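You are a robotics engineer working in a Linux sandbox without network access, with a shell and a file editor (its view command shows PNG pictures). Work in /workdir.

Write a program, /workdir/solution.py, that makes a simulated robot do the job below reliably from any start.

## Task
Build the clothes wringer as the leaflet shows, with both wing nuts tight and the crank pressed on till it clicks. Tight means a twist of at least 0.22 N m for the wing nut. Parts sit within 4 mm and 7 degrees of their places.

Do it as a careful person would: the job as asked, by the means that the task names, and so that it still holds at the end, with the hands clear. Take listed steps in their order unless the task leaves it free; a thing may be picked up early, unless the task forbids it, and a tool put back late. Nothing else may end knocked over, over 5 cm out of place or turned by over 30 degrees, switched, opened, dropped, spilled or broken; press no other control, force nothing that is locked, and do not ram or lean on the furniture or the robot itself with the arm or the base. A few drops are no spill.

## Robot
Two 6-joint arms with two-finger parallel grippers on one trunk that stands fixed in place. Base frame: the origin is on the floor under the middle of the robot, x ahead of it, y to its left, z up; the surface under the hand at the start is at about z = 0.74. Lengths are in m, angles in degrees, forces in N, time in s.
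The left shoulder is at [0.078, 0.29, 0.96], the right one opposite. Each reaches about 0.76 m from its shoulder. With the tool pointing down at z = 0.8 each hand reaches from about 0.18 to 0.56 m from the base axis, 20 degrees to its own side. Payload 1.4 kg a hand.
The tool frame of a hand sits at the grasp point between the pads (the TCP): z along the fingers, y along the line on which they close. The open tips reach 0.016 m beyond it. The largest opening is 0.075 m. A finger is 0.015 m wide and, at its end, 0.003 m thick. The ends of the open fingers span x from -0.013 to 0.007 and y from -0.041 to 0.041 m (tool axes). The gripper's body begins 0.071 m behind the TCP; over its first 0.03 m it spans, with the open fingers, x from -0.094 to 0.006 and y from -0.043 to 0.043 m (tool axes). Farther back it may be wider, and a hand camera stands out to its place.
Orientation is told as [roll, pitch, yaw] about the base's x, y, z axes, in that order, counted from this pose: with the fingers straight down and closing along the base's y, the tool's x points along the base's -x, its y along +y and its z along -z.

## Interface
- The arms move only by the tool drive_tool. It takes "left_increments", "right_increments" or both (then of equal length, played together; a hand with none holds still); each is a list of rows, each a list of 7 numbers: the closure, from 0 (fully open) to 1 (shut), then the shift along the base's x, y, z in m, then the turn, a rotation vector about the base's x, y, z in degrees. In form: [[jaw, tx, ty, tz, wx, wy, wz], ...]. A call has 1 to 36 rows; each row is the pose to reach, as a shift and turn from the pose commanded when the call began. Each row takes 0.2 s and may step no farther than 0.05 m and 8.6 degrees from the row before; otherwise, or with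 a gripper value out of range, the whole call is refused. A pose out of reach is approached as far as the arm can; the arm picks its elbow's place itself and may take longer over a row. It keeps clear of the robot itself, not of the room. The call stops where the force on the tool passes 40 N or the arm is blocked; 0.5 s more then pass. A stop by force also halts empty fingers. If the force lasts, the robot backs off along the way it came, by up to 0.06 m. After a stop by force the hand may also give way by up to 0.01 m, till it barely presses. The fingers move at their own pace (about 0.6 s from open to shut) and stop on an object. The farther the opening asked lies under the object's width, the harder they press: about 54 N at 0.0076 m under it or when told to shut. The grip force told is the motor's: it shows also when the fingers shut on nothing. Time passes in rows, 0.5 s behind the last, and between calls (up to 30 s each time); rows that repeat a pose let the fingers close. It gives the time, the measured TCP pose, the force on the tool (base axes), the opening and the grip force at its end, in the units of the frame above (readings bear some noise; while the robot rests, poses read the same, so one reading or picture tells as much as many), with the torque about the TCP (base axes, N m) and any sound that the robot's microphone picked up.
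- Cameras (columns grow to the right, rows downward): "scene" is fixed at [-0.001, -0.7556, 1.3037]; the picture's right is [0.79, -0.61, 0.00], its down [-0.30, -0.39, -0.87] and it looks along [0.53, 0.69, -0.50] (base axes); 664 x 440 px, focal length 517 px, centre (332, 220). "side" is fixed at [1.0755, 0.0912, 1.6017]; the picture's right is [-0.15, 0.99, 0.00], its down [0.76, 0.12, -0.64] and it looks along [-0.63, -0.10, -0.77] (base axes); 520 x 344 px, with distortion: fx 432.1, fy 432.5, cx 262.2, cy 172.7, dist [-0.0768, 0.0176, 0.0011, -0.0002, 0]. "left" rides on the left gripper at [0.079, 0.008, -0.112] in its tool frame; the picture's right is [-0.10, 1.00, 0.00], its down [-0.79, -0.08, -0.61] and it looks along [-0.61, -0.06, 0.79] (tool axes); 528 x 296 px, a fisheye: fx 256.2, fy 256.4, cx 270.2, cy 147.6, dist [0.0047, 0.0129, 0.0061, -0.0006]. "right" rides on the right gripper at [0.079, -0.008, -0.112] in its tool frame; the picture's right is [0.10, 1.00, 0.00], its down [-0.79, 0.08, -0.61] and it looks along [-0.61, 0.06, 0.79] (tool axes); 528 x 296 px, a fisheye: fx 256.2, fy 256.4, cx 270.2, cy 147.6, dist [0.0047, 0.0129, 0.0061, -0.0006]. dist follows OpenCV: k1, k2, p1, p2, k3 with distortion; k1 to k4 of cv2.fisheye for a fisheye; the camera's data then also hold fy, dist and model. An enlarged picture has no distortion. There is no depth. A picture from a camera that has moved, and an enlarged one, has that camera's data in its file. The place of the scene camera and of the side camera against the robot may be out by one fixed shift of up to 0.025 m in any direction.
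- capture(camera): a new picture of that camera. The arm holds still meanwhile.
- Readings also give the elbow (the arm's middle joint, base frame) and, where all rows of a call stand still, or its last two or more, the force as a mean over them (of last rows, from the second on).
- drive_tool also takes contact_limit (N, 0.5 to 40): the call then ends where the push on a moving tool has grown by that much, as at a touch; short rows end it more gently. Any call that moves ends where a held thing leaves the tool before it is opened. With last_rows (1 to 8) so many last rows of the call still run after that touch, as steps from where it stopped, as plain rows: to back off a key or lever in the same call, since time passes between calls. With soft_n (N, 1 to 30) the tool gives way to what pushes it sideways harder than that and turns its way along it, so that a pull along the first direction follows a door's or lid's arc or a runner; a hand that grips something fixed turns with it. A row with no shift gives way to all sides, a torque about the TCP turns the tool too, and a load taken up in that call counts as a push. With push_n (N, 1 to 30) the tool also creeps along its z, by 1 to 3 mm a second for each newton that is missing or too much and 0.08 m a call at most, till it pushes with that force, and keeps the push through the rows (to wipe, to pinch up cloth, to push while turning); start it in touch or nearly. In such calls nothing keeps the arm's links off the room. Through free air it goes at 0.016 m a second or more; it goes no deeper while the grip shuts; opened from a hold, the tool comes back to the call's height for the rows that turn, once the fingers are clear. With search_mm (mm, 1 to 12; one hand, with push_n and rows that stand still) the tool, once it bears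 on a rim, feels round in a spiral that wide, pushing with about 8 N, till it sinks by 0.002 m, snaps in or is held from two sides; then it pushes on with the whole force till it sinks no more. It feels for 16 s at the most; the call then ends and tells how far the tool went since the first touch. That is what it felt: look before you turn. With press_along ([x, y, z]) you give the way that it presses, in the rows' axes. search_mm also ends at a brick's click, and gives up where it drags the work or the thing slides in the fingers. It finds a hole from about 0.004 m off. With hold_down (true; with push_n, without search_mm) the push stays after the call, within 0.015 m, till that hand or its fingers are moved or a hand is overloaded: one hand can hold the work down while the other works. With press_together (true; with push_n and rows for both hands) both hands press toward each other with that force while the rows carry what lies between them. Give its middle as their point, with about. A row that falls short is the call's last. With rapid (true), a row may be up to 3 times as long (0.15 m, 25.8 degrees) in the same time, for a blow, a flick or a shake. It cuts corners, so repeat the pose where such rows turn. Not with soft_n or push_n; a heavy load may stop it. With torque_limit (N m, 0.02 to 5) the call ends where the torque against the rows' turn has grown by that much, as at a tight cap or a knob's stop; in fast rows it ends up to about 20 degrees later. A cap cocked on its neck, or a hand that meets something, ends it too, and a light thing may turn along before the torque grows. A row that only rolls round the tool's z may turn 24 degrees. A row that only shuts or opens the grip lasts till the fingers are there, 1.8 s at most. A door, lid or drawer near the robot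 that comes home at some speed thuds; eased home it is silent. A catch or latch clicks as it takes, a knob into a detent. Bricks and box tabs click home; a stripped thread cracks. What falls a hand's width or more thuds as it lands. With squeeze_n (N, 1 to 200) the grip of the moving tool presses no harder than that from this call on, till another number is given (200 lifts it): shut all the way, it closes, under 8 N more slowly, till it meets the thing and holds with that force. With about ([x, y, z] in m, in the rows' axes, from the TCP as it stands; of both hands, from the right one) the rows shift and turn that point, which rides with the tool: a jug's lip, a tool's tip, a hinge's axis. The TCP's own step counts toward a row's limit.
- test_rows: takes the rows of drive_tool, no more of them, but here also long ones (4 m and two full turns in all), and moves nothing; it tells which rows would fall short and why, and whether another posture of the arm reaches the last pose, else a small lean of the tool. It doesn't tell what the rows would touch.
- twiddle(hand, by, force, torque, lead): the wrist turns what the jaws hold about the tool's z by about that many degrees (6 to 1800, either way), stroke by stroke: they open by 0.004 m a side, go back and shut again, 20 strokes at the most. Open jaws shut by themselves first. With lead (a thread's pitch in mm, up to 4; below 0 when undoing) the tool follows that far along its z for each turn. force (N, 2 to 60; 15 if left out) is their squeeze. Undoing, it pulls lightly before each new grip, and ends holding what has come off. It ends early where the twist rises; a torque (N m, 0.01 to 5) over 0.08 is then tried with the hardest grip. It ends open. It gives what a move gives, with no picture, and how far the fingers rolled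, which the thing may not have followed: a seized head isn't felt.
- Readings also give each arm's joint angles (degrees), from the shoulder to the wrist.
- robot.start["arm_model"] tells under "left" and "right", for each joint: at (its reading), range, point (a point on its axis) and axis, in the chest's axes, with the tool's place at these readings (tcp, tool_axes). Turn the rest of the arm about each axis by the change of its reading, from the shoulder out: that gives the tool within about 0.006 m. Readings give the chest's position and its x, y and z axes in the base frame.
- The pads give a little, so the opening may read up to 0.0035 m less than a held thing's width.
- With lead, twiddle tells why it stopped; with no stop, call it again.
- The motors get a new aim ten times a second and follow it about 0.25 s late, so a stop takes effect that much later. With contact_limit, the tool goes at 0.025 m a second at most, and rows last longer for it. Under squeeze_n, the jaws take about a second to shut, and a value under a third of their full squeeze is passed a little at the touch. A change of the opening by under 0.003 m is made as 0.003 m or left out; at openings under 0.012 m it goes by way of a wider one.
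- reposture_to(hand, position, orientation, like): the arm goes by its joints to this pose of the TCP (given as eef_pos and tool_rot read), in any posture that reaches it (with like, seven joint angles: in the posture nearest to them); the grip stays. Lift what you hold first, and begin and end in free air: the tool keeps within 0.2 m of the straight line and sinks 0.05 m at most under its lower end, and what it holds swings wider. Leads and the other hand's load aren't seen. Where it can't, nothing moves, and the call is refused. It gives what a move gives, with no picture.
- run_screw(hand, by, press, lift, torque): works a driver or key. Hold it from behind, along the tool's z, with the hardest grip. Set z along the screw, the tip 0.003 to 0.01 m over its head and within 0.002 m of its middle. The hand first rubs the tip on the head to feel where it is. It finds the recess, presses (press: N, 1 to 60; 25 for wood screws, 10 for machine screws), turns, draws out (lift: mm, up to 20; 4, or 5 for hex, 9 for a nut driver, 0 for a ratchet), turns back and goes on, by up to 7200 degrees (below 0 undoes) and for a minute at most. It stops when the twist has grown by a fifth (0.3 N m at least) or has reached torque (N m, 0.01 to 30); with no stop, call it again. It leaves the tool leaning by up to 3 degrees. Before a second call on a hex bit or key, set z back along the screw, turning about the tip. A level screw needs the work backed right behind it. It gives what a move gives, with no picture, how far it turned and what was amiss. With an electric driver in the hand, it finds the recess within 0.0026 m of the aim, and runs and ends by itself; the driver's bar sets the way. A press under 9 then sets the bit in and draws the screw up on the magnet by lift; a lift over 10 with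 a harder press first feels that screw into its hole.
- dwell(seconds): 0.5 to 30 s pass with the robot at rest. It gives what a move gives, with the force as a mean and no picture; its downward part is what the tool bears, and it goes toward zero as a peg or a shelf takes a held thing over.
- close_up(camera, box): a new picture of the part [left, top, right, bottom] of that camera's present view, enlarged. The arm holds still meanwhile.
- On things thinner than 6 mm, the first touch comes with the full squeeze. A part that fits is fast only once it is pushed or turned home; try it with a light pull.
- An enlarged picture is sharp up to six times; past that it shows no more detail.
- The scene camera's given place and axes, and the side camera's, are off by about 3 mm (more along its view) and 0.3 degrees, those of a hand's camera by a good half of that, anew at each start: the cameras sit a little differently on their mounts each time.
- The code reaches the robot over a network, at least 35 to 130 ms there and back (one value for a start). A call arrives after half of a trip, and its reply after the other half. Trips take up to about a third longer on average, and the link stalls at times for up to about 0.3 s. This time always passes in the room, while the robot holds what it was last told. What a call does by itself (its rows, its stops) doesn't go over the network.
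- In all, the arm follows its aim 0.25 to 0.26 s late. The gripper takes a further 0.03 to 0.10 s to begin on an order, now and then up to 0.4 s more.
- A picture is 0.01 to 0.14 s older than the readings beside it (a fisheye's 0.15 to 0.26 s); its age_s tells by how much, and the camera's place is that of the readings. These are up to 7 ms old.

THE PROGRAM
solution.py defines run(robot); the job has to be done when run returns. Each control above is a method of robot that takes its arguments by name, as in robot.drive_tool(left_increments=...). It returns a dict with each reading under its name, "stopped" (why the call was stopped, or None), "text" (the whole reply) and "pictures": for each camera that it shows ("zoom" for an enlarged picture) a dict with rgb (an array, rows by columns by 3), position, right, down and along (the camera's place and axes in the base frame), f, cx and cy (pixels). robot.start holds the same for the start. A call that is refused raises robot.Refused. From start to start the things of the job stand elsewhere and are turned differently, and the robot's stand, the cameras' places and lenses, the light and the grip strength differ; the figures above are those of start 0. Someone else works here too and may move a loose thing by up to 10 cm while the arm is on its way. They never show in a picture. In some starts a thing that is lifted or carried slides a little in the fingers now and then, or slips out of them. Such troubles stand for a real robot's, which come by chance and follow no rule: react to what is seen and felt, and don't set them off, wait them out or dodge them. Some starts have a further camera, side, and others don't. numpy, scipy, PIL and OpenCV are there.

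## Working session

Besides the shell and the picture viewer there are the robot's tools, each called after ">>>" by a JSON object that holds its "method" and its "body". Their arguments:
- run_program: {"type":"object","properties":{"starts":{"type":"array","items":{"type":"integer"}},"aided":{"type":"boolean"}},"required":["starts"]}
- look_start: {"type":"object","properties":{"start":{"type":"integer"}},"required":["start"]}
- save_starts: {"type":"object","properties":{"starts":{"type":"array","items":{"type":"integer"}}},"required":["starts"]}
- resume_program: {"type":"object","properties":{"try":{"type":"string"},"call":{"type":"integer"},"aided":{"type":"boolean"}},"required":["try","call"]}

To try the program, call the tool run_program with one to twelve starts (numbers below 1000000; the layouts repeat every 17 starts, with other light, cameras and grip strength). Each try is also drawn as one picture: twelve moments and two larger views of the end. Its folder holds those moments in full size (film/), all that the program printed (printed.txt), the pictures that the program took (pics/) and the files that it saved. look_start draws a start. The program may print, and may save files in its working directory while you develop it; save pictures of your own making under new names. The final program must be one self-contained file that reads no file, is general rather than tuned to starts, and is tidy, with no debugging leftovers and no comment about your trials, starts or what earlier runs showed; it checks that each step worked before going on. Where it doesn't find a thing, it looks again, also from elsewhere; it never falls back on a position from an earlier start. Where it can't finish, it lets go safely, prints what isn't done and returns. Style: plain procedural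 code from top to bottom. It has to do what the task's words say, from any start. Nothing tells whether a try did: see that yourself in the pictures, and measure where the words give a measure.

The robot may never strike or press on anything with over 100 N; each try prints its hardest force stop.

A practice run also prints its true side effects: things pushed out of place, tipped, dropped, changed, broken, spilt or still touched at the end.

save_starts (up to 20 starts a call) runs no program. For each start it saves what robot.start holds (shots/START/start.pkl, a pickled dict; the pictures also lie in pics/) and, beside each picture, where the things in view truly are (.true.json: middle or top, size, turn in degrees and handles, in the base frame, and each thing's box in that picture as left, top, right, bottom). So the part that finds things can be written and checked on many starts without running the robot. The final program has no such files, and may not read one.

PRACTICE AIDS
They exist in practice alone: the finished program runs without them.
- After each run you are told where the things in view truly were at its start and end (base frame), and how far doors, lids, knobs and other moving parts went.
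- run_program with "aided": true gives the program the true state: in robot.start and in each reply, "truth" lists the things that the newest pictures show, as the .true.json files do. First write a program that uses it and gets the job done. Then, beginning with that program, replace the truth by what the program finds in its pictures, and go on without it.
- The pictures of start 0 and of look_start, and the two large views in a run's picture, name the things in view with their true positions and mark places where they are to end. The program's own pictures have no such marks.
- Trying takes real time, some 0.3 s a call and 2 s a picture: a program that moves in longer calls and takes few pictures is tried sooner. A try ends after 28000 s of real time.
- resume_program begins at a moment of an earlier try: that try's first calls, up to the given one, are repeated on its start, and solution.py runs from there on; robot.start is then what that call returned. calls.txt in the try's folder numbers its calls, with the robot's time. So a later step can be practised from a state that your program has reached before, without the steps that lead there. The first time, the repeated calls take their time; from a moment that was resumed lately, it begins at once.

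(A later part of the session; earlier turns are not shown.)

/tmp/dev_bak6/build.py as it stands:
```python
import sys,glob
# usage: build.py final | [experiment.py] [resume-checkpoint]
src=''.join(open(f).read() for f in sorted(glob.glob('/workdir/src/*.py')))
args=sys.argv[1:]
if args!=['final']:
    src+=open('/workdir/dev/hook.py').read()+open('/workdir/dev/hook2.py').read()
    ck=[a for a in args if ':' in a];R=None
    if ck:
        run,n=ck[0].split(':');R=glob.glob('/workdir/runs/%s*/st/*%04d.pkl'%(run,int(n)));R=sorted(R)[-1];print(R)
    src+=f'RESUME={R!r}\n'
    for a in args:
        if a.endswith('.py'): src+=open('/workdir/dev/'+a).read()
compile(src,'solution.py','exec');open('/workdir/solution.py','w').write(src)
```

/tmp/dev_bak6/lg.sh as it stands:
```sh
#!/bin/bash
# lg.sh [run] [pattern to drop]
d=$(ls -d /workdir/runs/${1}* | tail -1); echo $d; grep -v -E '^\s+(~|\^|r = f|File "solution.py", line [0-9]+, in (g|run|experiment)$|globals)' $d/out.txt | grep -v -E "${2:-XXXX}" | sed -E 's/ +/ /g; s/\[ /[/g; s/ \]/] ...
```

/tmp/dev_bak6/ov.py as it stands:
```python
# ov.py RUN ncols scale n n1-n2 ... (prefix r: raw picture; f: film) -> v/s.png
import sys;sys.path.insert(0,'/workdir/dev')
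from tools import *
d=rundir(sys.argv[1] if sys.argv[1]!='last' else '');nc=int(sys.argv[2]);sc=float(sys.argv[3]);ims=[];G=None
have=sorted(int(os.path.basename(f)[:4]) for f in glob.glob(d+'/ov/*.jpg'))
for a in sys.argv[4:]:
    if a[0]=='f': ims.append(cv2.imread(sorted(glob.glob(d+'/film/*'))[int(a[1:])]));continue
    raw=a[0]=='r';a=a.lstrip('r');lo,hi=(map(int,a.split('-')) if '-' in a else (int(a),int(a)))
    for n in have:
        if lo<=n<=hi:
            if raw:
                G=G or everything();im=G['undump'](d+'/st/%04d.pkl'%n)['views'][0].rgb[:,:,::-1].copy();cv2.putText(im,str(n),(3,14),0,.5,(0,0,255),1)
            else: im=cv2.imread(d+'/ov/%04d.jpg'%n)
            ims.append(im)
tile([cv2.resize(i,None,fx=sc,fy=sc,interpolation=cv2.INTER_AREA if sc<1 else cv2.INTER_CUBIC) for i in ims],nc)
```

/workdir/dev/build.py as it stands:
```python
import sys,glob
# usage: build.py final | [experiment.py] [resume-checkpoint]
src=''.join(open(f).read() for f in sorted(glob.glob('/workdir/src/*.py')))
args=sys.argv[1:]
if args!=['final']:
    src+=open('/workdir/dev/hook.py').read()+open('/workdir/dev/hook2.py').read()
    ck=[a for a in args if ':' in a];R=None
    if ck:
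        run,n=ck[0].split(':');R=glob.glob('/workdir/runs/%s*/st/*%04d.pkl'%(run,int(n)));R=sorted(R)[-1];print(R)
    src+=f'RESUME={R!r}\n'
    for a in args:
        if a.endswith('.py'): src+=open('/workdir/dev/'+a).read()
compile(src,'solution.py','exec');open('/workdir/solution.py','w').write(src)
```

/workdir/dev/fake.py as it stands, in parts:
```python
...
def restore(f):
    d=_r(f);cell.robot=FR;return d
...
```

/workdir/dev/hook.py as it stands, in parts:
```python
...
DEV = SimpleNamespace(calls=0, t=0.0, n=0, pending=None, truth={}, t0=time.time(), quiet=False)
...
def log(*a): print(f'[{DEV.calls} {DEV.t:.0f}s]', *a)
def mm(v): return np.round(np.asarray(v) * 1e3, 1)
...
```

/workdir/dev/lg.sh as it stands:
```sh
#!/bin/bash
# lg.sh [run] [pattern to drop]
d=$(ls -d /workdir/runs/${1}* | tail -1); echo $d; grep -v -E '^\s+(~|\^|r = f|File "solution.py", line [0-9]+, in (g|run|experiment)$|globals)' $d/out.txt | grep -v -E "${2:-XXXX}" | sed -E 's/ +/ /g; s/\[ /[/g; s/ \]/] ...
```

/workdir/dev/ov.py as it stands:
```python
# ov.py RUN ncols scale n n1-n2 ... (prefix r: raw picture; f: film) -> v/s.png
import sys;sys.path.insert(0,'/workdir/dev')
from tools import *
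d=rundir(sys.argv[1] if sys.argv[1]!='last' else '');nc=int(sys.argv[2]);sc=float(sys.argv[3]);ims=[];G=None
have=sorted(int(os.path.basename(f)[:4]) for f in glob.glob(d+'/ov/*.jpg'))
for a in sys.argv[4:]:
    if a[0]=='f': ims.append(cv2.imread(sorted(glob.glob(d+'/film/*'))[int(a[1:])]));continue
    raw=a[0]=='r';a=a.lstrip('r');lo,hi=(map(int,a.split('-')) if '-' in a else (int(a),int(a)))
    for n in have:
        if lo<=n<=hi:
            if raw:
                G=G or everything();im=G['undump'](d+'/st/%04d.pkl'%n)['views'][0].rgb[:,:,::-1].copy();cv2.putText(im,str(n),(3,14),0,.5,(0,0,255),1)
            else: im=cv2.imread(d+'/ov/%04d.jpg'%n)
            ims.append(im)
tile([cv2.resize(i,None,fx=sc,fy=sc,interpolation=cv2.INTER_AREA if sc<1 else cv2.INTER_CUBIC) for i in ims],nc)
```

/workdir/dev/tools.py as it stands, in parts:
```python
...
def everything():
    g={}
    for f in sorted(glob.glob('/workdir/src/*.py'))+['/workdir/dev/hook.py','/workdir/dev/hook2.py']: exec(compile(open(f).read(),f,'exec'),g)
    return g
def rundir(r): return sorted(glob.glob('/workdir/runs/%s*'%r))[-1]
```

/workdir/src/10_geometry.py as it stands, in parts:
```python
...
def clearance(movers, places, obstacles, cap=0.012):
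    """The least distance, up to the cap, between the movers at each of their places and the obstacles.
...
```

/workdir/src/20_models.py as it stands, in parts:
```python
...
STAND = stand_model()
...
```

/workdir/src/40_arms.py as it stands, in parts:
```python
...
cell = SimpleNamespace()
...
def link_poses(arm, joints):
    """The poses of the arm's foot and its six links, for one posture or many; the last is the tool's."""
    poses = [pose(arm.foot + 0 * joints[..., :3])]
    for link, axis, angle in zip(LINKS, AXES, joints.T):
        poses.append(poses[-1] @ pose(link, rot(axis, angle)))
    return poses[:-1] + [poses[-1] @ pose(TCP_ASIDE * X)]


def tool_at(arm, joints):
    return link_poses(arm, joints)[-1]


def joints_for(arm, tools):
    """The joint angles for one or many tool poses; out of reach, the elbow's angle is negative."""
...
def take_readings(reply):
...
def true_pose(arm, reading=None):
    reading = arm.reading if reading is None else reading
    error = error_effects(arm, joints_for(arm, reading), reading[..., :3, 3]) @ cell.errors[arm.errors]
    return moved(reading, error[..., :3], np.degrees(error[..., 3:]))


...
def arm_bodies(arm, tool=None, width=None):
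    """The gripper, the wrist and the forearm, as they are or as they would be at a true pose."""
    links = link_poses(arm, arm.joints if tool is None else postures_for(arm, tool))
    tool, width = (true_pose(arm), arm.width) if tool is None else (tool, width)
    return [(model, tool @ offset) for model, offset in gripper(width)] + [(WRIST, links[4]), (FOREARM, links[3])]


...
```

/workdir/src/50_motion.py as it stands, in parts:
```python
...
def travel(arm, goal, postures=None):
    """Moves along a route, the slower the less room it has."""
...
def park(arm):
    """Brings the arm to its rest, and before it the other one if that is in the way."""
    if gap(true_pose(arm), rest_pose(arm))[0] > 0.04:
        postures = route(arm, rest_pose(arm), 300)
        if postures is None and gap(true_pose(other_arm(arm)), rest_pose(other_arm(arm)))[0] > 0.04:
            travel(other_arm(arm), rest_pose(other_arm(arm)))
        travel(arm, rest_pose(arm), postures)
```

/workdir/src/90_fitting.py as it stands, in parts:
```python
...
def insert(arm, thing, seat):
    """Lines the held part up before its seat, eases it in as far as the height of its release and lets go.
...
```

View /workdir/runs/038_start2/film.png

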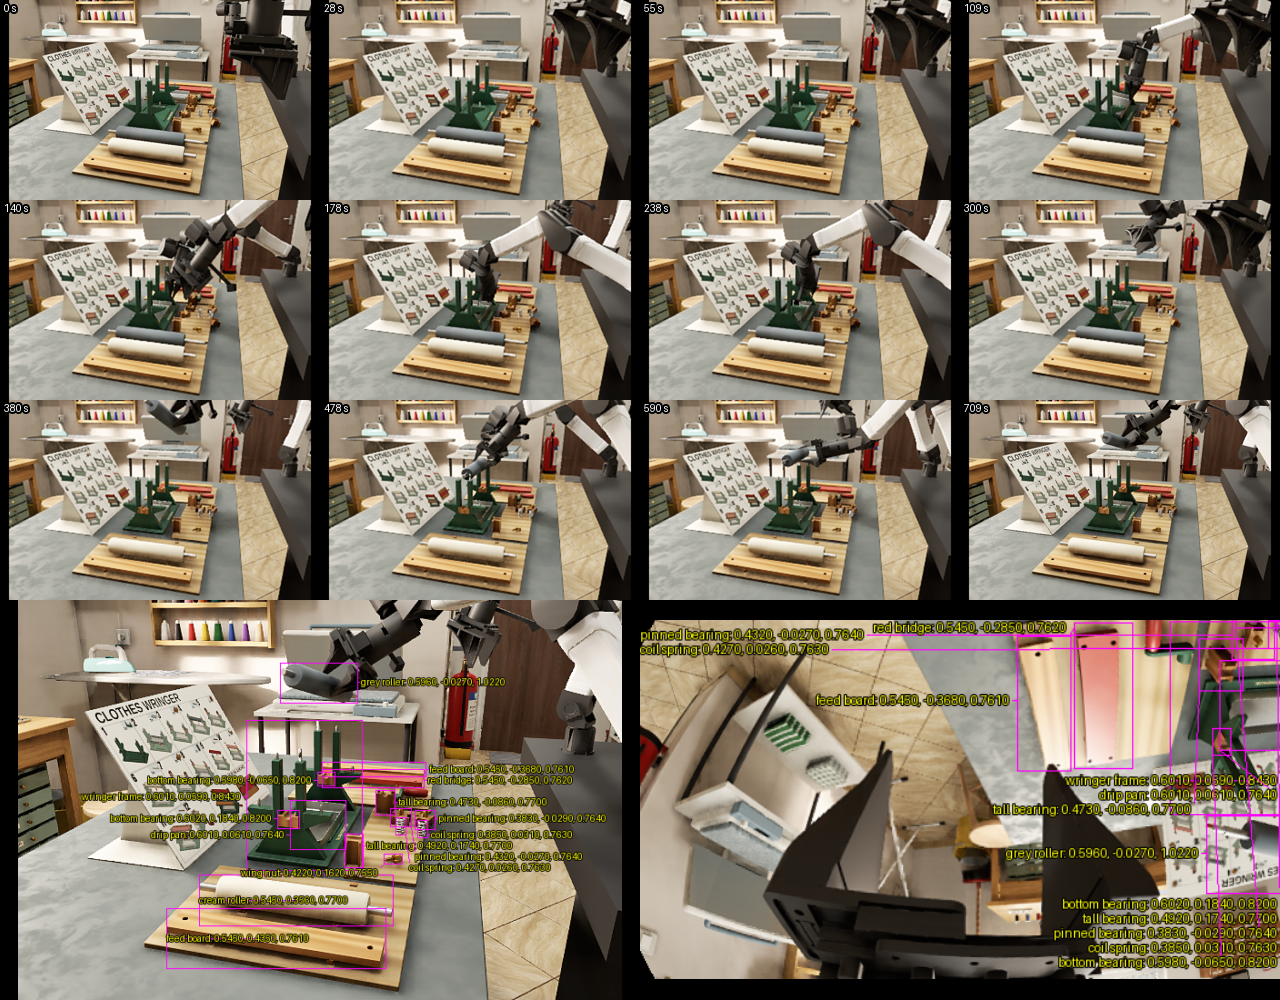

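```bash
cd /workdir; python3 - <<'E'
import numpy as np
np.set_printoptions(suppress=True,precision=1,linewidth=200)
for l in open('runs/038_start2/sag.txt'):
    w=l.split();v=np.array(w[1:],float)
    if v[1]>2 or np.abs(v[8:14]-v[2:8]).max()>3: print(w[0][:3],int(v[0]),v[1],v[2:8],v[8:14]-v[2:8],v[20:26])
E
```

```text
fol 1 5.4 [-2.7 53.3 48.2 68.6  1.1 -4. ] [ 0.1 -0.8  0.3 -0.1  0.7 -0. ] [-0.   0.   0.3 -0.4 -0.1 -0.1]
fol 1 5.4 [ -33.8   33.8   90.   -11.7   42.7 -104.1] [ 0.1  1.6  1.  -3.6  0.   0.8] [-0.  -0.   0.6 -0.4 -0.1 -0.1]
fol -1 0.0 [29.1 27.9 38.1 73.7  6.7 99.2] [ 2.1  2.4 -2.3 -0.5  0.4  3.6] [-0.1  0.2 -0.3  0.2  0.1  0. ]
set 1 5.4 [ -34.1   33.9   89.9  -11.7   42.9 -103.7] [ 0.3  4.2  2.7 -6.5  0.  -0.3] [-0.1  0.5  1.1 -1.   0.3  0.2]
set 1 5.4 [ -35.    33.7   88.3  -10.1   44.4 -102.6] [ 1.1  5.2  4.5 -8.4 -1.1 -1.4] [-0.   1.1  1.7 -1.6  0.4  0.1]
set 1 5.4 [ -35.    32.4   88.6  -10.1   44.6 -102.5] [ 1.6  7.   4.9 -8.9 -2.1 -2.2] [ 0.5  1.7  2.3 -2.2 -0.2 -0.5]
set 1 5.4 [ -34.4   32.4   89.4  -10.6   44.1 -103. ] [ 1.7  7.5  4.7 -9.1 -2.3 -2.3] [ 1.   2.3  2.9 -2.8 -0.8 -1.1]
set 1 5.4 [ -34.1   32.7   90.2  -10.8   43.5 -103.6] [ 1.6  7.8  4.5 -9.3 -2.2 -2.1] [ 1.3  2.9  3.5 -3.4 -1.4 -1.6]
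set 1 5.4 [ -34.    33.2   91.6  -13.3   43.4 -103.2] [ 1.7  7.8  3.9 -8.6 -2.3 -2.2] [ 1.3  3.5  3.8 -4.  -1.6 -1.7]
fol 1 5.4 [ -34.1   49.    95.5  -35.2   43.1 -103.2] [ 1.1 10.3 -1.2 -5.1 -1.  -1.5] [ 1.4  4.1  3.6 -4.6 -1.8 -1.7]
fol -1 0.0 [25.9 26.5 35.6 78.9  6.7 93.5] [ 1.9 -0.2 -1.1 -0.7  0.1  3.2] [ 0.5  0.8 -0.9 -0.1  0.   0.6]
fol -1 0.0 [21.3 27.3 45.4 78.7 20.4 36.6] [ 1.9  3.1 -3.2  1.5  0.5  3.1] [ 1.1  0.7 -0.8 -0.6  0.   1.2]
fol -1 0.0 [-30.3 -11.1  84.6  82.5   4.2  -4.3] [ 3.4 -1.9  0.8  2.6 -1.6  4.9] [ 1.7  1.3 -1.4  0.   0.   1.8]
fol -1 0.0 [-35.8  -6.   76.1  82.3   6.  -13.4] [ 2.6 -1.2  0.1  2.3 -0.9  3.9] [ 1.7  1.3 -1.4  0.   0.   1.8]
fol -1 0.0 [22.6 27.  46.4 79.2 20.5 37.2] [ 2.4  3.5 -5.2  1.9  0.5  4.1] [ 2.3  0.7 -0.8  0.6  0.   2.4]
fol -1 0.0 [-29.8 -11.3  84.3  84.2   4.6  -3.2] [ 3.5 -1.5  0.8  2.1 -1.8  5. ] [ 2.2  1.3 -1.4  1.2  0.   3. ]
fol 1 5.4 [ -30.2   39.5   51.6   51.5   28.1 -116.8] [ 1.6  4.2  8.  -9.1 -2.1 -0.3] [ 1.4  4.1  3.6 -4.6 -1.8 -1.7]
fol -1 0.0 [ 2.1 48.5 51.7 52.4 78.  41.3] [ 2.4  0.2  2.3 -8.   0.8  8.1] [ 2.8  0.7 -0.8  1.6 -0.6  3.6]
set 1 5.4 [ -30.2   39.4   56.8   48.1   28.  -115.7] [ 1.6  3.3  7.8 -9.6 -2.1 -0.5] [ 1.4  3.7  4.2 -5.2 -1.6 -1.1]
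set 1 5.4 [ -30.    38.7   57.7   46.8   27.6 -114.6] [ 1.6  3.3  7.9 -9.6 -1.9 -0.5] [ 1.3  3.1  4.8 -5.8 -1.6 -0.5]
fol 1 5.4 [ -30.    41.6   75.8   23.    27.7 -114.5] [ 1.5  8.5  2.8 -7.6 -1.9  0.4] [ 1.3  2.8  5.4 -6.4 -1.5 -0.3]
fol -1 0.0 [-0.4 54.1 37.  83.1 77.8 25.4] [ 2.  -0.7  3.1 -6.6  1.3  6.4] [ 2.4  0.1 -0.2  1.  -0.   4.2]
fol -1 0.0 [22.7 25.4 48.  79.1 20.7 40. ] [ 2.3  2.8 -2.5  0.8 -0.2  3.8] [ 2.3 -0.5  0.4  0.4  0.5  4.8]
fol -1 0.0 [-29.4 -12.1  85.2  83.7   4.2  -1.4] [ 2.8 -1.8  0.8  2.4 -1.1  4. ] [ 2.1  0.1 -0.2  0.8  0.3  4.2]
fol 1 5.4 [ -33.7   30.6   93.9  -15.5   40.3 -100.8] [ 1.2  5.4  5.1 -9.3 -1.  -1.1] [ 1.3  2.8  5.4 -6.4 -1.5 -0.3]
fol -1 0.0 [ 31.8  26.2  40.6  74.6   6.  102.7] [ 2.7  2.6 -2.7 -1.   0.4  5. ] [ 2.7 -0.5  0.2  1.4 -0.2  4.3]
set 1 5.4 [ -33.8   30.6   94.   -15.5   40.3 -100.8] [  1.9   9.4   5.2 -12.2  -1.6  -2.7] [ 1.4  3.4  4.9 -7.  -1.5 -0.9]
set 1 5.4 [ -34.    30.2   93.8  -15.1   40.9 -100.7] [  2.   10.3   5.2 -13.   -1.9  -3.4] [ 1.5  4.   4.8 -7.6 -1.3 -1.5]
set 1 5.4 [ -34.1   29.9   93.8  -15.2   41.  -100.7] [  2.2  11.2   5.1 -13.5  -2.2  -4. ] [ 1.6  4.6  4.8 -8.2 -1.4 -2.1]
set 1 5.4 [ -34.2   29.9   93.8  -15.3   41.1 -100.6] [  2.4  11.9   5.1 -14.3  -2.5  -4.6] [ 1.8  5.2  4.7 -8.8 -1.6 -2.7]
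set 1 5.4 [ -34.2   29.9   93.7  -15.2   41.1 -100.7] [  2.7  12.5   5.2 -15.   -2.8  -5. ] [ 2.   5.8  4.7 -9.4 -1.9 -3.3]
set 1 5.4 [ -34.2   29.9   93.6  -15.3   41.1 -100.6] [  2.9  13.1   5.2 -15.5  -3.2  -5.7] [  2.2   6.4   4.7 -10.   -2.2  -3.9]
fol 1 5.4 [ -34.2   29.9   93.5  -15.2   41.  -100.6] [ 2.9  4.5  3.1 -7.4 -3.1 -5.8] [  2.5   7.    4.7 -10.6  -2.5  -4.5]
set 1 5.4 [ -34.2   29.8   93.5  -15.1   41.  -100.6] [  3.1  13.6   4.1 -15.3  -3.1  -6.4] [  2.5   6.4   4.1 -10.   -2.5  -4.5]
set 1 5.4 [ -34.2   29.8   93.5  -15.3   41.  -100.6] [  3.5  14.2   3.8 -15.8  -3.5  -6.9] [  2.7   7.    3.8 -10.6  -2.6  -5.1]
set 1 5.4 [ -34.2   29.8   93.4  -15.2   41.1 -100.6] [  3.8  14.8   3.6 -16.5  -3.7  -7.5] [  3.    7.6   3.6 -11.2  -2.8  -5.7]
set 1 5.4 [ -34.3   29.8   93.3  -15.1   41.1 -100.6] [  4.1  15.4   3.5 -17.3  -4.1  -8.1] [  3.3   8.2   3.3 -11.8  -3.1  -6.3]
set 1 5.4 [ -34.3   29.8   93.4  -15.2   41.1 -100.6] [  4.4  16.    3.3 -17.7  -4.4  -8.7] [  3.6   8.8   3.2 -12.4  -3.4  -6.9]
set 1 5.4 [ -34.3   29.7   93.3  -15.1   41.1 -100.6] [  4.8  16.6   3.3 -18.5  -4.8  -9.3] [  3.9   9.4   3.  -13.   -3.7  -7.5]
fol 1 5.4 [ -34.3   29.7   93.3  -15.2   41.1 -100.6] [  4.8   7.5   1.2 -10.2  -4.8  -9.3] [  4.3  10.    2.9 -13.6  -4.1  -8.1]
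set 1 5.4 [ -34.3   29.6   93.3  -15.2   41.1 -100.6] [  4.8  16.3   3.4 -18.8  -5.  -10. ] [  4.3   9.4   2.3 -13.   -4.1  -8.1]
set 1 5.4 [ -34.3   29.6   93.3  -15.1   41.2 -100.6] [  5.   16.9   3.8 -19.5  -5.3 -10.6] [  4.4  10.    2.7 -13.6  -4.3  -8.7]
set 1 5.4 [ -34.3   29.6   93.2  -15.    41.1 -100.6] [  5.2  17.5   4.3 -20.2  -5.7 -11.2] [  4.6  10.6   3.1 -14.2  -4.6  -9.3]
set 1 5.4 [ -34.3   29.7   93.2  -15.2   41.1 -100.6] [  5.4  18.1   4.8 -20.7  -6.  -11.8] [  4.8  11.2   3.6 -14.8  -5.   -9.9]
set 1 5.4 [ -34.3   29.6   93.2  -15.2   41.1 -100.6] [  5.5  18.7   5.3 -21.4  -6.4 -12.4] [  5.   11.8   4.  -15.4  -5.3 -10.5]
set 1 5.4 [ -34.3   29.6   93.1  -15.    41.1 -100.6] [  5.8  19.4   5.8 -22.2  -6.8 -13. ] [  5.1  12.4   4.5 -16.   -5.7 -11.1]
fol 1 5.4 [ -34.3   29.5   93.2  -15.2   41.3 -100.5] [  5.8  10.5   3.2 -13.1  -7.  -13.1] [  5.3  13.    5.1 -16.6  -6.1 -11.7]
set 1 5.4 [ -34.3   29.5   93.2  -15.2   41.3 -100.5] [  6.4  19.3   6.1 -22.3  -7.5 -13.5] [  5.3  12.4   4.5 -16.   -6.1 -11.7]
set 1 5.4 [ -34.3   29.5   93.2  -15.1   41.3 -100.5] [  6.9  19.8   6.8 -23.   -8.2 -14.1] [  5.8  13.    5.1 -16.6  -6.6 -12.3]
set 1 5.4 [ -34.3   29.5   93.2  -15.1   41.3 -100.5] [  7.4  20.4   7.5 -23.7  -8.9 -14.7] [  6.3  13.6   5.7 -17.2  -7.2 -12.9]
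set 1 5.4 [ -34.3   29.5   93.1  -15.    41.2 -100.5] [  7.9  21.    8.2 -24.4  -9.5 -15.3] [  6.8  14.2   6.3 -17.8  -7.8 -13.5]
set 1 5.4 [ -34.3   29.5   93.1  -15.    41.2 -100.5] [  8.4  21.6   8.8 -25.  -10.1 -15.9] [  7.3  14.8   6.9 -18.4  -8.4 -14.1]
set 1 5.4 [ -34.3   29.4   93.1  -15.    41.2 -100.5] [  9.   22.2   9.4 -25.7 -10.7 -16.5] [  7.8  15.4   7.5 -19.   -9.  -14.7]
fol 1 5.4 [ -34.4   29.4   93.   -14.9   41.2 -100.5] [  9.1  13.5   6.5 -16.7 -10.7 -16.5] [  8.3  16.    8.1 -19.6  -9.6 -15.3]
set 1 5.4 [ -34.2   29.4   93.1  -15.1   41.3 -100.6] [  9.3  22.9   8.2 -24.9 -11.1 -17.1] [  8.3  15.4   7.5 -19.   -9.6 -15.3]
set 1 5.4 [ -34.4   29.4   93.   -15.    41.3 -100.6] [ 10.   23.4   8.5 -25.7 -11.9 -17.6] [  8.8  16.    7.6 -19.6 -10.2 -15.9]
set 1 5.4 [ -34.4   29.4   93.   -15.    41.3 -100.6] [ 10.6  24.1   8.8 -26.4 -12.6 -18.2] [  9.4  16.6   7.9 -20.2 -10.8 -16.5]
set 1 5.4 [ -34.4   29.4   93.   -15.    41.3 -100.6] [ 11.2  24.7   9.1 -27.  -13.2 -18.8] [  9.9  17.2   8.2 -20.8 -11.4 -17.1]
set 1 5.4 [ -34.4   29.4   93.   -15.    41.3 -100.6] [ 11.8  25.3   9.3 -27.7 -13.9 -19.4] [ 10.5  17.8   8.4 -21.4 -12.  -17.7]
set 1 5.4 [ -34.4   29.4   93.   -14.9   41.3 -100.6] [ 12.4  25.9   9.7 -28.3 -14.5 -20. ] [ 11.1  18.4   8.7 -22.  -12.6 -18.3]
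fol 1 5.4 [ -34.3   29.3   93.1  -15.1   41.2 -100.4] [ 12.3  16.6   7.2 -19.2 -14.5 -20.1] [ 11.7  19.    9.  -22.6 -13.2 -18.9]
fol -1 0.0 [ 31.   22.9  39.5  81.6   6.1 102.5] [ 2.7  0.9 -2.2 -0.6 -0.   4.2] [ 2.6  0.1 -0.4  0.8 -0.1  4.5]
fol -1 0.0 [27.2  9.3 76.9 56.7 12.6 24.4] [ 3.1  2.1 -3.4  1.6 -0.6  4.5] [ 2.8  0.7 -1.   0.2 -0.1  4.6]
fol -1 0.0 [-29.9 -10.3  82.9  83.7   3.9  -2.8] [ 4.2 -2.2  1.3  2.5 -1.7  6. ] [ 3.1  1.3 -1.6  0.8 -0.7  4.7]
fol 1 5.4 [ -29.7   40.5   58.4   36.8   28.8 -116.5] [ 11.2  16.3   7.6 -12.7 -13.7 -17.3] [ 11.7  18.4   8.4 -22.  -13.2 -18.9]
fol -1 0.0 [-31.4  -8.4  75.5  86.8   4.3  -4.7] [ 4.3 -1.5 -0.4  3.2 -1.4  6. ] [ 3.7  0.7 -1.   1.4 -1.   5.3]
fol -1 0.0 [ 58.4  -0.5 111.8  19.6 -35.1 -93.3] [ 3.2  6.  -6.2  1.6 -4.2  5.1] [ 4.2  0.7 -0.4  2.  -1.   5.9]
fol -1 0.0 [ 57.1 -20.2 121.   25.7 -25.1 -96.1] [ 4.9  5.7 -4.7  1.  -6.   6.3] [ 4.2  0.7 -0.4  2.  -1.   5.9]
fol -1 0.0 [  47.   -40.8  127.7   39.2   -7.4 -102.2] [ 8.8  5.5 -2.8 -1.6 -8.7  7.9] [ 4.2  0.7 -0.4  2.  -1.   5.9]
fol -1 0.0 [ 59.3  -0.1 111.8  18.5 -35.7 -92.5] [ 3.8  6.1 -6.9  2.2 -5.2  5.8] [ 4.8  1.3 -1.   1.4 -1.6  6.5]
fol -1 0.0 [-28.  -11.1  83.7  84.    2.8  -0.9] [ 4.  -1.6  0.3  2.7 -0.7  6.7] [ 4.8  1.3 -1.   1.4 -1.6  6.5]
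```

```bash
cd /workdir; cat > /tmp/b.py <<'E'
import sys,glob;sys.path.insert(0,'/workdir/dev')
from tools import *
g=everything();globals().update(g)
names='F1 F2 hand cam wrist fore'.split()
for n in sys.argv[2:]:
    f=sorted(glob.glob(rundir(sys.argv[1])+'/st/0*.pkl')+glob.glob(rundir(sys.argv[1])+'/st/1*.pkl'),key=lambda f:abs(int(f[-8:-4])-int(n)))[0]
    restore(f);L,R=cell.arms
    print(f[-8:],L.joints.round(),R.joints.round(),'cmd-read',(joints_for(L,L.command)-L.joints).round(1),(joints_for(R,R.command)-R.joints).round(1))
    A,B=arm_bodies(L),arm_bodies(R)
    print('  ',[(names[i],names[j],round(c*1e3)) for i,a in enumerate(A) for j,b in enumerate(B) for c in clearance([a],np.eye(4)[None],[b],.07) if c<.07])
    print('  stand',[(s,names[i],round(c*1e3)) for s,AA in (('L',A),('R',B)) for i,a in enumerate(AA) for c in clearance([a],np.eye(4)[None],[(STAND,np.eye(4))],.07) if c<.07])
    for a in cell.arms: print('  ',a.name,[mm(p[:3,3]).round().tolist() for p in link_poses(a,a.joints)[3:]])
E
python3 /tmp/b.py 038_start2 210 213 216 222 231 234 256 264 276 289 300; python3 dev/ov.py 038_start2 2 1 f9 f10
```

```text
0210.pkl [ -34.   34.   90.  -12.   43. -104.] [-29. -15.  87.  84.   3.  -2.] cmd-read [ 0.1  1.6  1.  -3.6  0.   0.8] [-0.3 -0.1 -0.3  0.6  0.5 -0.3]
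   []
  stand []
   left [[199.0, 207.0, 1179.0], [373.0, 90.0, 1039.0], [430.0, 52.0, 1011.0], [595.0, 40.0, 964.0]]
   right [[18.0, -277.0, 1215.0], [229.0, -393.0, 1292.0], [255.0, -407.0, 1225.0], [282.0, -412.0, 1055.0]]
0213.pkl [ -34.   34.   90.  -12.   43. -104.] [29. 28. 38. 74.  7. 99.] cmd-read [ 0.1  1.6  1.  -3.4  0.1  0.6] [ 2.1  2.4 -2.3 -0.5  0.4  3.6]
   [('F2', 'F2', 66), ('hand', 'F1', 62), ('hand', 'F2', 44), ('cam', 'F2', 56), ('wrist', 'F2', 43), ('wrist', 'hand', 68)]
  stand []
   left [[199.0, 207.0, 1179.0], [373.0, 90.0, 1039.0], [430.0, 52.0, 1011.0], [596.0, 40.0, 964.0]]
   right [[185.0, -230.0, 1193.0], [387.0, -118.0, 1296.0], [429.0, -95.0, 1240.0], [494.0, 13.0, 1122.0]]
0216.pkl [ -34.   34.   90.  -12.   43. -104.] [29. 28. 38. 74.  7. 99.] cmd-read [ 0.3  4.2  2.7 -6.5  0.  -0.3] [ 2.1  2.4 -2.3 -0.5  0.4  3.6]
   [('F2', 'F2', 65), ('hand', 'F1', 61), ('hand', 'F2', 43), ('cam', 'F2', 56), ('wrist', 'F2', 43), ('wrist', 'hand', 68)]
  stand []
   left [[198.0, 206.0, 1179.0], [372.0, 89.0, 1039.0], [429.0, 50.0, 1011.0], [594.0, 38.0, 964.0]]
   right [[185.0, -230.0, 1193.0], [387.0, -118.0, 1296.0], [429.0, -95.0, 1240.0], [494.0, 13.0, 1122.0]]
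0222.pkl [ -35.   32.   89.  -10.   45. -102.] [29. 28. 38. 74.  7. 99.] cmd-read [ 1.6  7.   4.9 -8.9 -2.1 -2.2] [ 2.1  2.4 -2.3 -0.4  0.5  3.7]
   [('F2', 'F1', 55), ('F2', 'F2', 53), ('hand', 'F1', 46), ('hand', 'F2', 33), ('hand', 'hand', 66), ('cam', 'F2', 45), ('wrist', 'F1', 55), ('wrist', 'F2', 30), ('wrist', 'hand', 57)]
  stand []
   left [[192.0, 207.0, 1183.0], [370.0, 83.0, 1053.0], [426.0, 44.0, 1027.0], [592.0, 33.0, 983.0]]
   right [[186.0, -230.0, 1193.0], [387.0, -119.0, 1296.0], [429.0, -95.0, 1240.0], [494.0, 12.0, 1122.0]]
0231.pkl [ -34.   33.   92.  -13.   43. -103.] [29. 28. 38. 74.  7. 99.] cmd-read [ 1.7  7.8  3.9 -8.6 -2.3 -2.2] [ 2.1  2.3 -2.2 -0.4  0.6  3.6]
   [('F2', 'F2', 61), ('hand', 'F1', 61), ('hand', 'F2', 44), ('cam', 'F2', 58), ('wrist', 'F2', 43)]
  stand []
   left [[197.0, 208.0, 1181.0], [368.0, 92.0, 1037.0], [425.0, 54.0, 1009.0], [591.0, 42.0, 964.0]]
   right [[186.0, -230.0, 1193.0], [387.0, -118.0, 1296.0], [429.0, -95.0, 1240.0], [494.0, 12.0, 1122.0]]
0234.pkl [ -34.   38.   93.  -19.   43. -104.] [29. 28. 38. 74.  7. 99.] cmd-read [ 1.5  8.8  2.5 -8.5 -1.9 -1.8] [ 2.1  2.3 -2.2 -0.4  0.5  3.5]
   [('hand', 'F2', 69), ('wrist', 'F2', 70)]
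  stand []
   left [[210.0, 199.0, 1169.0], [370.0, 92.0, 1005.0], [427.0, 54.0, 977.0], [592.0, 43.0, 931.0]]
   right [[186.0, -230.0, 1193.0], [387.0, -118.0, 1296.0], [429.0, -95.0, 1240.0], [494.0, 13.0, 1122.0]]
0256.pkl [ -30.   39.   52.   52.   28. -117.] [-30. -11.  84.  84.   5.  -3.] cmd-read [ 1.6  4.2  8.  -9.1 -2.1 -0.3] [ 3.6 -1.5  0.7  2.2 -1.8  4.9]
   []
  stand []
   left [[222.0, 205.0, 1164.0], [440.0, 78.0, 1159.0], [479.0, 56.0, 1100.0], [601.0, 35.0, 981.0]]
   right [[32.0, -284.0, 1219.0], [241.0, -404.0, 1293.0], [266.0, -418.0, 1225.0], [292.0, -421.0, 1054.0]]
0264.pkl [ -30.   39.   57.   48.   28. -116.] [ 2. 48. 52. 52. 78. 42.] cmd-read [ 1.6  3.3  7.8 -9.6 -2.1 -0.5] [ 2.3  0.2  2.1 -7.4  0.8  7.8]
   [('cam', 'F1', 12), ('cam', 'F2', 48)]
  stand []
   left [[222.0, 205.0, 1164.0], [439.0, 79.0, 1137.0], [476.0, 57.0, 1077.0], [594.0, 38.0, 953.0]]
   right [[277.0, -292.0, 1135.0], [526.0, -283.0, 1090.0], [560.0, -282.0, 1025.0], [528.0, -114.0, 1004.0]]
0276.pkl [ -30.   39.   62.   42.   28. -115.] [ 2. 49. 52. 52. 78. 42.] cmd-read [ 1.5  5.4  6.8 -9.4 -2.  -0.5] [ 2.3  0.1  2.2 -7.3  0.8  7.8]
   [('cam', 'F1', 14), ('cam', 'F2', 38)]
  stand []
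   left [[220.0, 207.0, 1166.0], [436.0, 83.0, 1121.0], [475.0, 61.0, 1063.0], [597.0, 38.0, 943.0]]
   right [[278.0, -292.0, 1135.0], [526.0, -283.0, 1090.0], [560.0, -282.0, 1024.0], [528.0, -114.0, 1004.0]]
0289.pkl [ -34.   31.   94.  -16.   40. -101.] [-29. -12.  85.  84.   4.  -1.] cmd-read [ 1.2  5.4  5.1 -9.3 -1.  -1.1] [ 2.8 -1.8  0.8  2.4 -1.   4. ]
   []
  stand []
   left [[189.0, 214.0, 1187.0], [362.0, 99.0, 1044.0], [420.0, 60.0, 1020.0], [585.0, 39.0, 977.0]]
   right [[29.0, -283.0, 1218.0], [240.0, -401.0, 1292.0], [265.0, -415.0, 1224.0], [292.0, -418.0, 1054.0]]
0300.pkl [ -34.   30.   94.  -15.   41. -101.] [ 32.  26.  40.  75.   6. 103.] cmd-read [  2.2  11.2   5.1 -13.5  -2.2  -4. ] [ 2.7  2.5 -2.5 -0.9  0.4  5. ]
   [('F2', 'F1', 60), ('F2', 'F2', 60), ('hand', 'F1', 49), ('hand', 'F2', 30), ('cam', 'F2', 41), ('wrist', 'F1', 56), ('wrist', 'F2', 19), ('wrist', 'hand', 61)]
  stand []
   left [[186.0, 215.0, 1189.0], [359.0, 97.0, 1049.0], [417.0, 58.0, 1025.0], [583.0, 38.0, 984.0]]
   right [[176.0, -228.0, 1197.0], [373.0, -106.0, 1297.0], [413.0, -82.0, 1239.0], [474.0, 26.0, 1120.0]]
```

View /workdir/v/s.png

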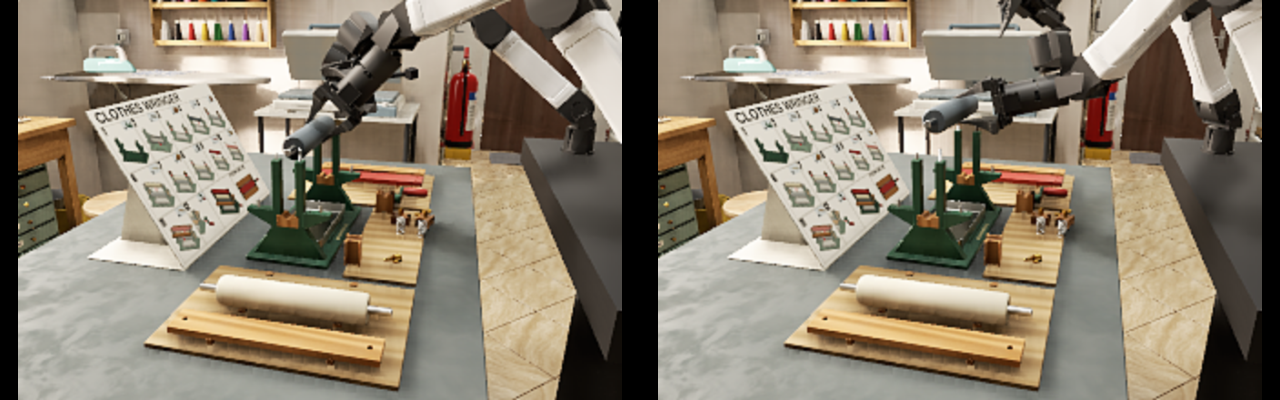

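```bash
cd /workdir; ls runs/038_start2; sed -n '208,224p' runs/038_start2/calls.txt | cut -c1-420; grep -c . runs/038_start2/calls.txt; grep -h -o -i -E "[^;.]{0,80}(short|reach|clear of)[^;.]{0,120}" runs/*/calls.txt runs/*/printed.txt runs/*/out.txt 2>/dev/null | grep -v -E "fell short of its goal|no grip" | sed -E 's/[0-9.]+/N/g' | sort | uniq -c | sort -rn | head
```

```text
calls.txt
film
film.png
out.txt
ov
pics
printed.txt
sag.txt
solution.py
st
208 383.6 s drive_tool
209 383.8 s close_up
210 384.4 s close_up
211 390.6 s drive_tool
212 390.8 s close_up
213 391.9 s close_up
214 393.5 s drive_tool
215 393.7 s close_up
216 394.7 s close_up
217 396.6 s drive_tool
218 396.7 s close_up
219 397.8 s close_up
220 400.7 s drive_tool
221 400.9 s close_up
222 401.9 s close_up
223 404.6 s drive_tool
224 404.8 s close_up
457
      9  short by N
      7  no clear posture reaches the last pose from here) ['stopped', 'text', 'left hand would fall short', 'pictures']
      4 N left hand would fall short: row N, N, N, N, N, N, N, N, N, N, N, N, N, N, N, N (row N: the arm would meet the robot's body
      2 N] degrees about the base axes) ['stopped', 'text', 'left hand would fall short', 'pictures']
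      2 N left hand would fall short: row N, N, N, N, N, N, N, N, N, N, N, N, N, N, N (row N: the arm would meet the robot's body
      2  no clear posture reaches the last pose from here
      2     travel(arm, tool(max(reachable, default=N
      1 N left hand would fall short: row N, N, N, N, N, N (row N: the arm would meet the robot's body
      1 N left hand would fall short: row N, N (row N: the arm would meet the robot's body
      1 N left hand would fall short: row N (row N: the arm would meet the robot's body
```

```bash
cd /workdir; cat > dev/x7.py <<'E'
def experiment(robot):
    restore('/workdir/runs/038_start2/st/ck0035.pkl');cell.robot=robot;take_readings(robot.start)
    for a in cell.arms: a.command=a.sent=a.reading
    L,R=cell.arms
    def txt(): print('   >>',DEV.reply['text'][:DEV.reply['text'].find('time_s')][:700].replace('\n',' | '),[k for k in DEV.reply if 'left' not in k and 'right' not in k], '\n   ..',DEV.reply['text'][-300:].replace('\n',' | '))
    park(R)
    travel(L,true_pose(L,tool_at(L,np.array([-34,34,90,-12,43,-104.]))));txt();log(L.joints,joints_for(L,L.command)-L.joints)
    try: travel(R,true_pose(R,tool_at(R,np.array([31,30,36,73,7,103.]))))
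    except RuntimeError as e: log(e)
    txt();log(R.joints,joints_for(R,R.command)-R.joints)
    up=[[0,0,0,z,0,0,0] for z in (.01,.02,.03,.02,.01,0,-.01,-.02)]
    r=robot.test_rows(left_increments=up);print(r)
    z0=L.reading[2,3];t0=DEV.t
    r=robot.drive_tool(left_increments=up);print(r['text'],r['stopped']);take_readings(r);log(L.reading[2,3]-z0,DEV.t-t0)
    r=robot.drive_tool(left_increments=[[0,0,0,0,0,0,0]]*3);txt();take_readings(r);log(L.reading[2,3]-z0)
    r=robot.drive_tool(left_increments=[[0,0,0,-.02,0,0,0]]*3);txt();take_readings(r);log(L.reading[2,3]-z0)
    for a in cell.arms: a.command=a.sent=a.reading
    t=time.time()
    for k in range(3):
        r=robot.test_rows(left_increments=[[0,0,0,0,0,0,0],[0,0,0,.05*k,0,0,0]],right_increments=[[0,0,0,.02,0,0,0]]*2);print(r)
    log(time.time()-t)
E
python3 dev/build.py x7.py; dev/lg.sh 038_start9 " fit " | grep -n -B3 -A1 -E "^[a-z]" | cut -c1-150 | sed -n 1,70p
```

```text
33-[104 222s] ended at [0.5 125.6 69.2] [0.21 -0.33 179.97]
34-[104 222s] == CK bottom bearing wall 408 cpu 155
35-[105 231s] TAKE l bottom bearing [-98.9 -30.7 15.] w27 tilt39 yaw-129 [-11. 0. 18.]
36:bottom bearing: the bottom bearing was missed by the fingers, which shut to 0 mm
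37-[115 254s] RECOVER
38-[123 271s] SEARCH
39-[146 352s] TAKE l bottom bearing [-182.4 197.5 23.3] w27 tilt9 yaw103 [-11. 0. 3.]
40:bottom bearing: the bottom bearing is not where it was
41-[149 384s] RECOVER
42-[157 400s] SEARCH
43-[161 407s] TAKE l bottom bearing [-217.2 296.7 25.4] w27 tilt16 yaw179 [-11. 0. 14.]
44:bottom bearing: the bottom bearing was missed by the fingers, which shut to 0 mm
45-[170 449s] RECOVER
--
58-[222 552s] settle r [-0.5 -0.4 -0.4] [-0.1 0.1 -0.1]
59-[224 552s] M lr L119 [-0.2 -126. 185.] [-0. 0.1 -0.1] v [0.6] F [-0. -0. 1.]
60-[227 556s] M lr L105 [0.7 -125.5 176.4] [-0.1 -0.2 -0.2] v [0.6] F [-2. -1. 3.]
61:bottom bearing: the right arm fell short of its goal
62-[229 562s] RECOVER
--
69-[252 613s] settle r [0.8 -0.4 -0.6] [-0.3 0.1 0.1]
70-[254 613s] M lr L119 [0.8 -126.3 188.8] [-0.4 0.1 0.] v [0.6] F [0. 1. 1.]
71-[257 617s] M lr L105 [0.4 -126.1 174.1] [-0.3 -0. -0.1] v [0.6] F [-0. 0. 1.]
72:bottom bearing: the right arm fell short of its goal
73-[259 624s] RECOVER
--
78-[280 674s] settle r [-0.3 0.2 -2.7] [-0.4 0.4 -0.2]
79-[282 674s] M lr L119 [-0. -126.3 187.3] [-0.3 0.1 0.1] v [0.7] F [1. -0. 2.]
80-[285 677s] M lr L105 [1.2 -126.4 180.7] [-0.3 -0.8 -0.4] v [0.6] F [-3. 0. 4.]
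81:bottom bearing: the right arm fell short of its goal
82-[287 684s] RECOVER
--
121-[381 848s] settle l [-1.2 0.8 8.5] [0. -0.1 0.2]
122-[384 848s] M rl L112 [-2.9 2.3 209.6] [0.1 -0.2 0.2] v [0.4 0.3] F [-0. -0. -3.]
123-[388 855s] M rl L98 [-2. 2.3 187.9] [0.2 -0.4 0.2] v [0.4 0.3] F [1. 0. -2.]
124:grey roller: the left arm fell short of its goal
125-[390 860s] RECOVER
126-[397 872s] INSERT l grey roller [0. 0. 89.2] h1 tilt31 yaw-16
127:grey roller: the left arm fell short of its goal
128-[400 878s] RECOVER
--
150-[457 950s] M rl L112 [-1.2 2.6 204.9] [-0.2 -0.5 -0.] v [0.3 0.3] F [-1. 2. -4.]
151-[461 955s] M rl L98 [-0.4 1.1 191.6] [-0.8 -0.7 0.4] v [0.4 0.4] F [-1. 0. -4.]
152-[465 959s] M rl L98 [-3.6 2. 188.9] [-1.7 -1.2 -2.3] v [0.6 0.6] F [-0. -1. -3.]
153:grey roller: the left arm fell short of its goal
154-[467 964s] RECOVER
155-[474 975s] INSERT l grey roller [0. 0. 89.2] h1 tilt29 yaw-16
156:grey roller: the left arm fell short of its goal
157-[477 981s] RECOVER
158-[484 989s] INSERT l grey roller [0. 0. 89.2] h1 tilt88 yaw-5
159-[486 996s] STOPPED stopped in row 12 (left hand): the arm was blocked; the commanded pose is now the measured one
160:grey roller: the left arm was stopped: stopped in row 12 (left hand): the arm was blocked; the commanded pose is now the measured one
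161-[486 996s] RECOVER
162-[493 1005s] INSERT l grey roller [0. 0. 89.2] h1 tilt58 yaw-7
163-[495 1012s] STOPPED stopped in row 11 (left hand): the arm was blocked; the commanded pose is now the measured one
164:grey roller: the left arm was stopped: stopped in row 11 (left hand): the arm was blocked; the commanded pose is now the measured one
165-[495 1012s] RECOVER
166-[502 1021s] INSERT l grey roller [0. 0. 89.2] h1 tilt88 yaw-5
167:grey roller: the left arm fell short of its goal
168-[505 1028s] RECOVER
169-[512 1037s] INSERT l grey roller [0. 0. 89.2] h1 tilt29 yaw-16
170:grey roller: the left arm fell short of its goal
171-Giving up: the grey roller could not be fitted
```

>>> {"method": "run_program", "body": {"starts": [2]}}

```text
start 2: the program ran to its end; ended at 19 s after 12 calls; force stops 0; side effects: none; picture: runs/039_start2/film.png
truly, at the start (base frame, m): wringer frame middle [0.605, 0.06, 0.843], turned -90.0 degrees; drip pan middle [0.605, -0.177, 0.759], turned 0.0 degrees; bottom bearing middle [0.486, 0.042, 0.758], turned 123.0 degrees; tall bearing middle [0.492, 0.174, 0.77], turned 5.0 degrees; pinned bearing middle [0.383, -0.029, 0.764], turned 163.0 degrees; coil spring middle [0.385, 0.031, 0.763], turned 145.0 degrees; feed board middle [0.545, 0.435, 0.761], turned 0.0 degrees; bottom bearing middle [0.367, 0.08, 0.755], turned -157.0 degrees; tall bearing middle [0.473, -0.086, 0.77], turned -90.0 degrees; pinned bearing middle [0.473, -0.028, 0.764], turned -90.0 degrees; coil spring middle [0.427, 0.026, 0.763], turned 105.0 degrees; feed board middle [0.545, -0.368, 0.761], turned 0.0 degrees; grey roller middle [0.543, 0.276, 0.77], turned -90.0 degrees; cream roller middle [0.545, 0.356, 0.77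], turned -90.0 degrees; red bridge middle [0.545, -0.285, 0.762], turned 0.0 degrees; wing nut middle [0.421, 0.163, 0.756], turned 138.0 degrees
truly, at the end (base frame, m): wringer frame middle [0.605, 0.06, 0.843], turned -90.0 degrees; drip pan middle [0.605, -0.177, 0.759], turned 0.0 degrees; bottom bearing middle [0.486, 0.042, 0.758], turned 123.0 degrees; tall bearing middle [0.492, 0.174, 0.77], turned 5.0 degrees; pinned bearing middle [0.383, -0.029, 0.764], turned 163.0 degrees; coil spring middle [0.385, 0.031, 0.763], turned 145.0 degrees; feed board middle [0.545, 0.435, 0.761], turned 0.0 degrees; bottom bearing middle [0.367, 0.08, 0.755], turned -157.0 degrees; tall bearing middle [0.473, -0.086, 0.77], turned -90.0 degrees; pinned bearing middle [0.473, -0.028, 0.764], turned -90.0 degrees; coil spring middle [0.427, 0.026, 0.763], turned 105.0 degrees; feed board middle [0.545, -0.368, 0.761], turned 0.0 degrees; grey roller middle [0.543, 0.276, 0.77], turned -90.0 degrees; cream roller middle [0.545, 0.356, 0.77], turned -90.0 degrees; red bridge middle [0.545, -0.285, 0.762], turned 0.0 degrees; wing nut middle [0.421, 0.163, 0.756], turned 138.0 degrees
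```

```bash
cd /workdir; dev/lg.sh "" | cut -c1-1200
```

```text
/workdir/runs/039_start2
 >> ['stopped', 'text', 'time_s', 'chest position', 'chest axes', 'pictures'] 
 .. dth: 0.075 | right_finger_force: 0.0 | right_joint angles: [-29.0, -13.1, 0.0, 99.6, 71.3, 86.1, -1.9] | right_elbow: [0.0251, -0.2809, 1.217] | left joints allow a turn about the tool's z of: [220.0, -10.0] | chest position: [0.0, -0.0001, 0.96] | chest axes: [[1.0, 0.0, 0.0], [0.0, 1.0, 0.0], [0.0, 0.0, 1.0]]
[3 9s] [-33.88 33.84 90.23 -11.66 42.62 -103.52] [-0.24 1.17 0.26 -0.58 0.72 -0.8]
[5 14s] the right arm fell short of its goal
 >> ['stopped', 'text', 'time_s', 'chest position', 'chest axes', 'pictures'] 
 .. idth: 0.075 | right_finger_force: 0.0 | right_joint angles: [25.0, 27.9, 0.0, 52.5, 60.8, 83.1, 92.3] | right_elbow: [0.1899, -0.2389, 1.1929] | right joints allow a turn about the tool's z of: [20.0, -40.0] | chest position: [0.0, -0.0001, 0.96] | chest axes: [[1.0, 0.0, 0.0], [0.0, 1.0, 0.0], [0.0, 0.0, 1.0]]
[5 14s] [25.03 28.01 38.5 74.7 6.91 92.26] [3.06 0.34 -0.94 -0.89 0.01 5.22]
{'stopped': None, 'text': 'every row is in reach', 'every row is in reach': '', 'pictures': {}}
time_s: 16.4
left_eef_pos: [0.5932, 0.0391, 0.9394]
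left_tool_rot: [-73.7, -2.0, 100.5]
left_wrist_force: [0.8, -0.7, 0.3]
left_torque: [0.05, 0.12, -0.04]
left_gripper_width: 0.075
left_finger_force: 0.2
left_joint angles: [34.0, 36.7, 0.0, 105.2, -29.3, 132.8, 103.6]
left_elbow: [0.2069, 0.201, 1.172]
right_eef_pos: [0.5068, -0.0214, 1.1136]
right_tool_rot: [39.0, 6.8, -62.5]
right_wrist_force: [2.2, 1.2, 1.4]
right_torque: [0.03, 0.0, -0.01]
right_gripper_width: 0.075
right_finger_force: 0.0
right_joint angles: [25.0, 27.8, 0.0, 52.5, 60.8, 83.1, 92.3]
right_elbow: [0.1902, -0.24, 1.1941]
left joints allow a turn about the tool's z of: [60.0, -10.0]
chest position: [0.0, -0.0001, 0.96]
chest axes: [[1.0, 0.0, 0.0], [0.0, 1.0, 0.0], [0.0, 0.0, 1.0]] None
[7 16s] -0.021599999999999953 2.3999999999999986
 >> ['stopped', 'text', 'time_s', 'chest position', 'chest axes', 'pictures'] 
 .. r_width: 0.075 | right_finger_force: 0.0 | right_joint angles: [25.0, 27.7, 0.0, 52.5, 60.8, 83.1, 92.3] | right_elbow: [0.1902, -0.24, 1.1941] | left joints allow a turn about the tool's z of: [60.0, -10.0] | chest position: [0.0, -0.0001, 0.96] | chest axes: [[1.0, 0.0, 0.0], [0.0, 1.0, 0.0], [0.0, 0.0, 1.0]]
[8 18s] -0.02200000000000002
 >> ['stopped', 'text', 'time_s', 'chest position', 'chest axes', 'pictures'] 
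 .. per_width: 0.075 | right_finger_force: 0.0 | right_joint angles: [25.0, 27.7, 0.0, 52.5, 60.8, 83.1, 92.3] | right_elbow: [0.189, -0.24, 1.194] | left joints allow a turn about the tool's z of: [70.0, -10.0] | chest position: [0.0, -0.0001, 0.96] | chest axes: [[1.0, 0.0, 0.0], [0.0, 1.0, 0.0], [0.0, 0.0, 1.0]]
[9 19s] -0.042300000000000004
{'stopped': None, 'text': 'every row is in reach', 'every row is in reach': '', 'pictures': {}}
{'stopped': None, 'text': 'every row is in reach', 'every row is in reach': '', 'pictures': {}}
{'stopped': None, 'text': 'every row is in reach', 'every row is in reach': '', 'pictures': {}}
[12 19s] 0.6398732662200928
[12 19s] END wall 14 cpu 1
```

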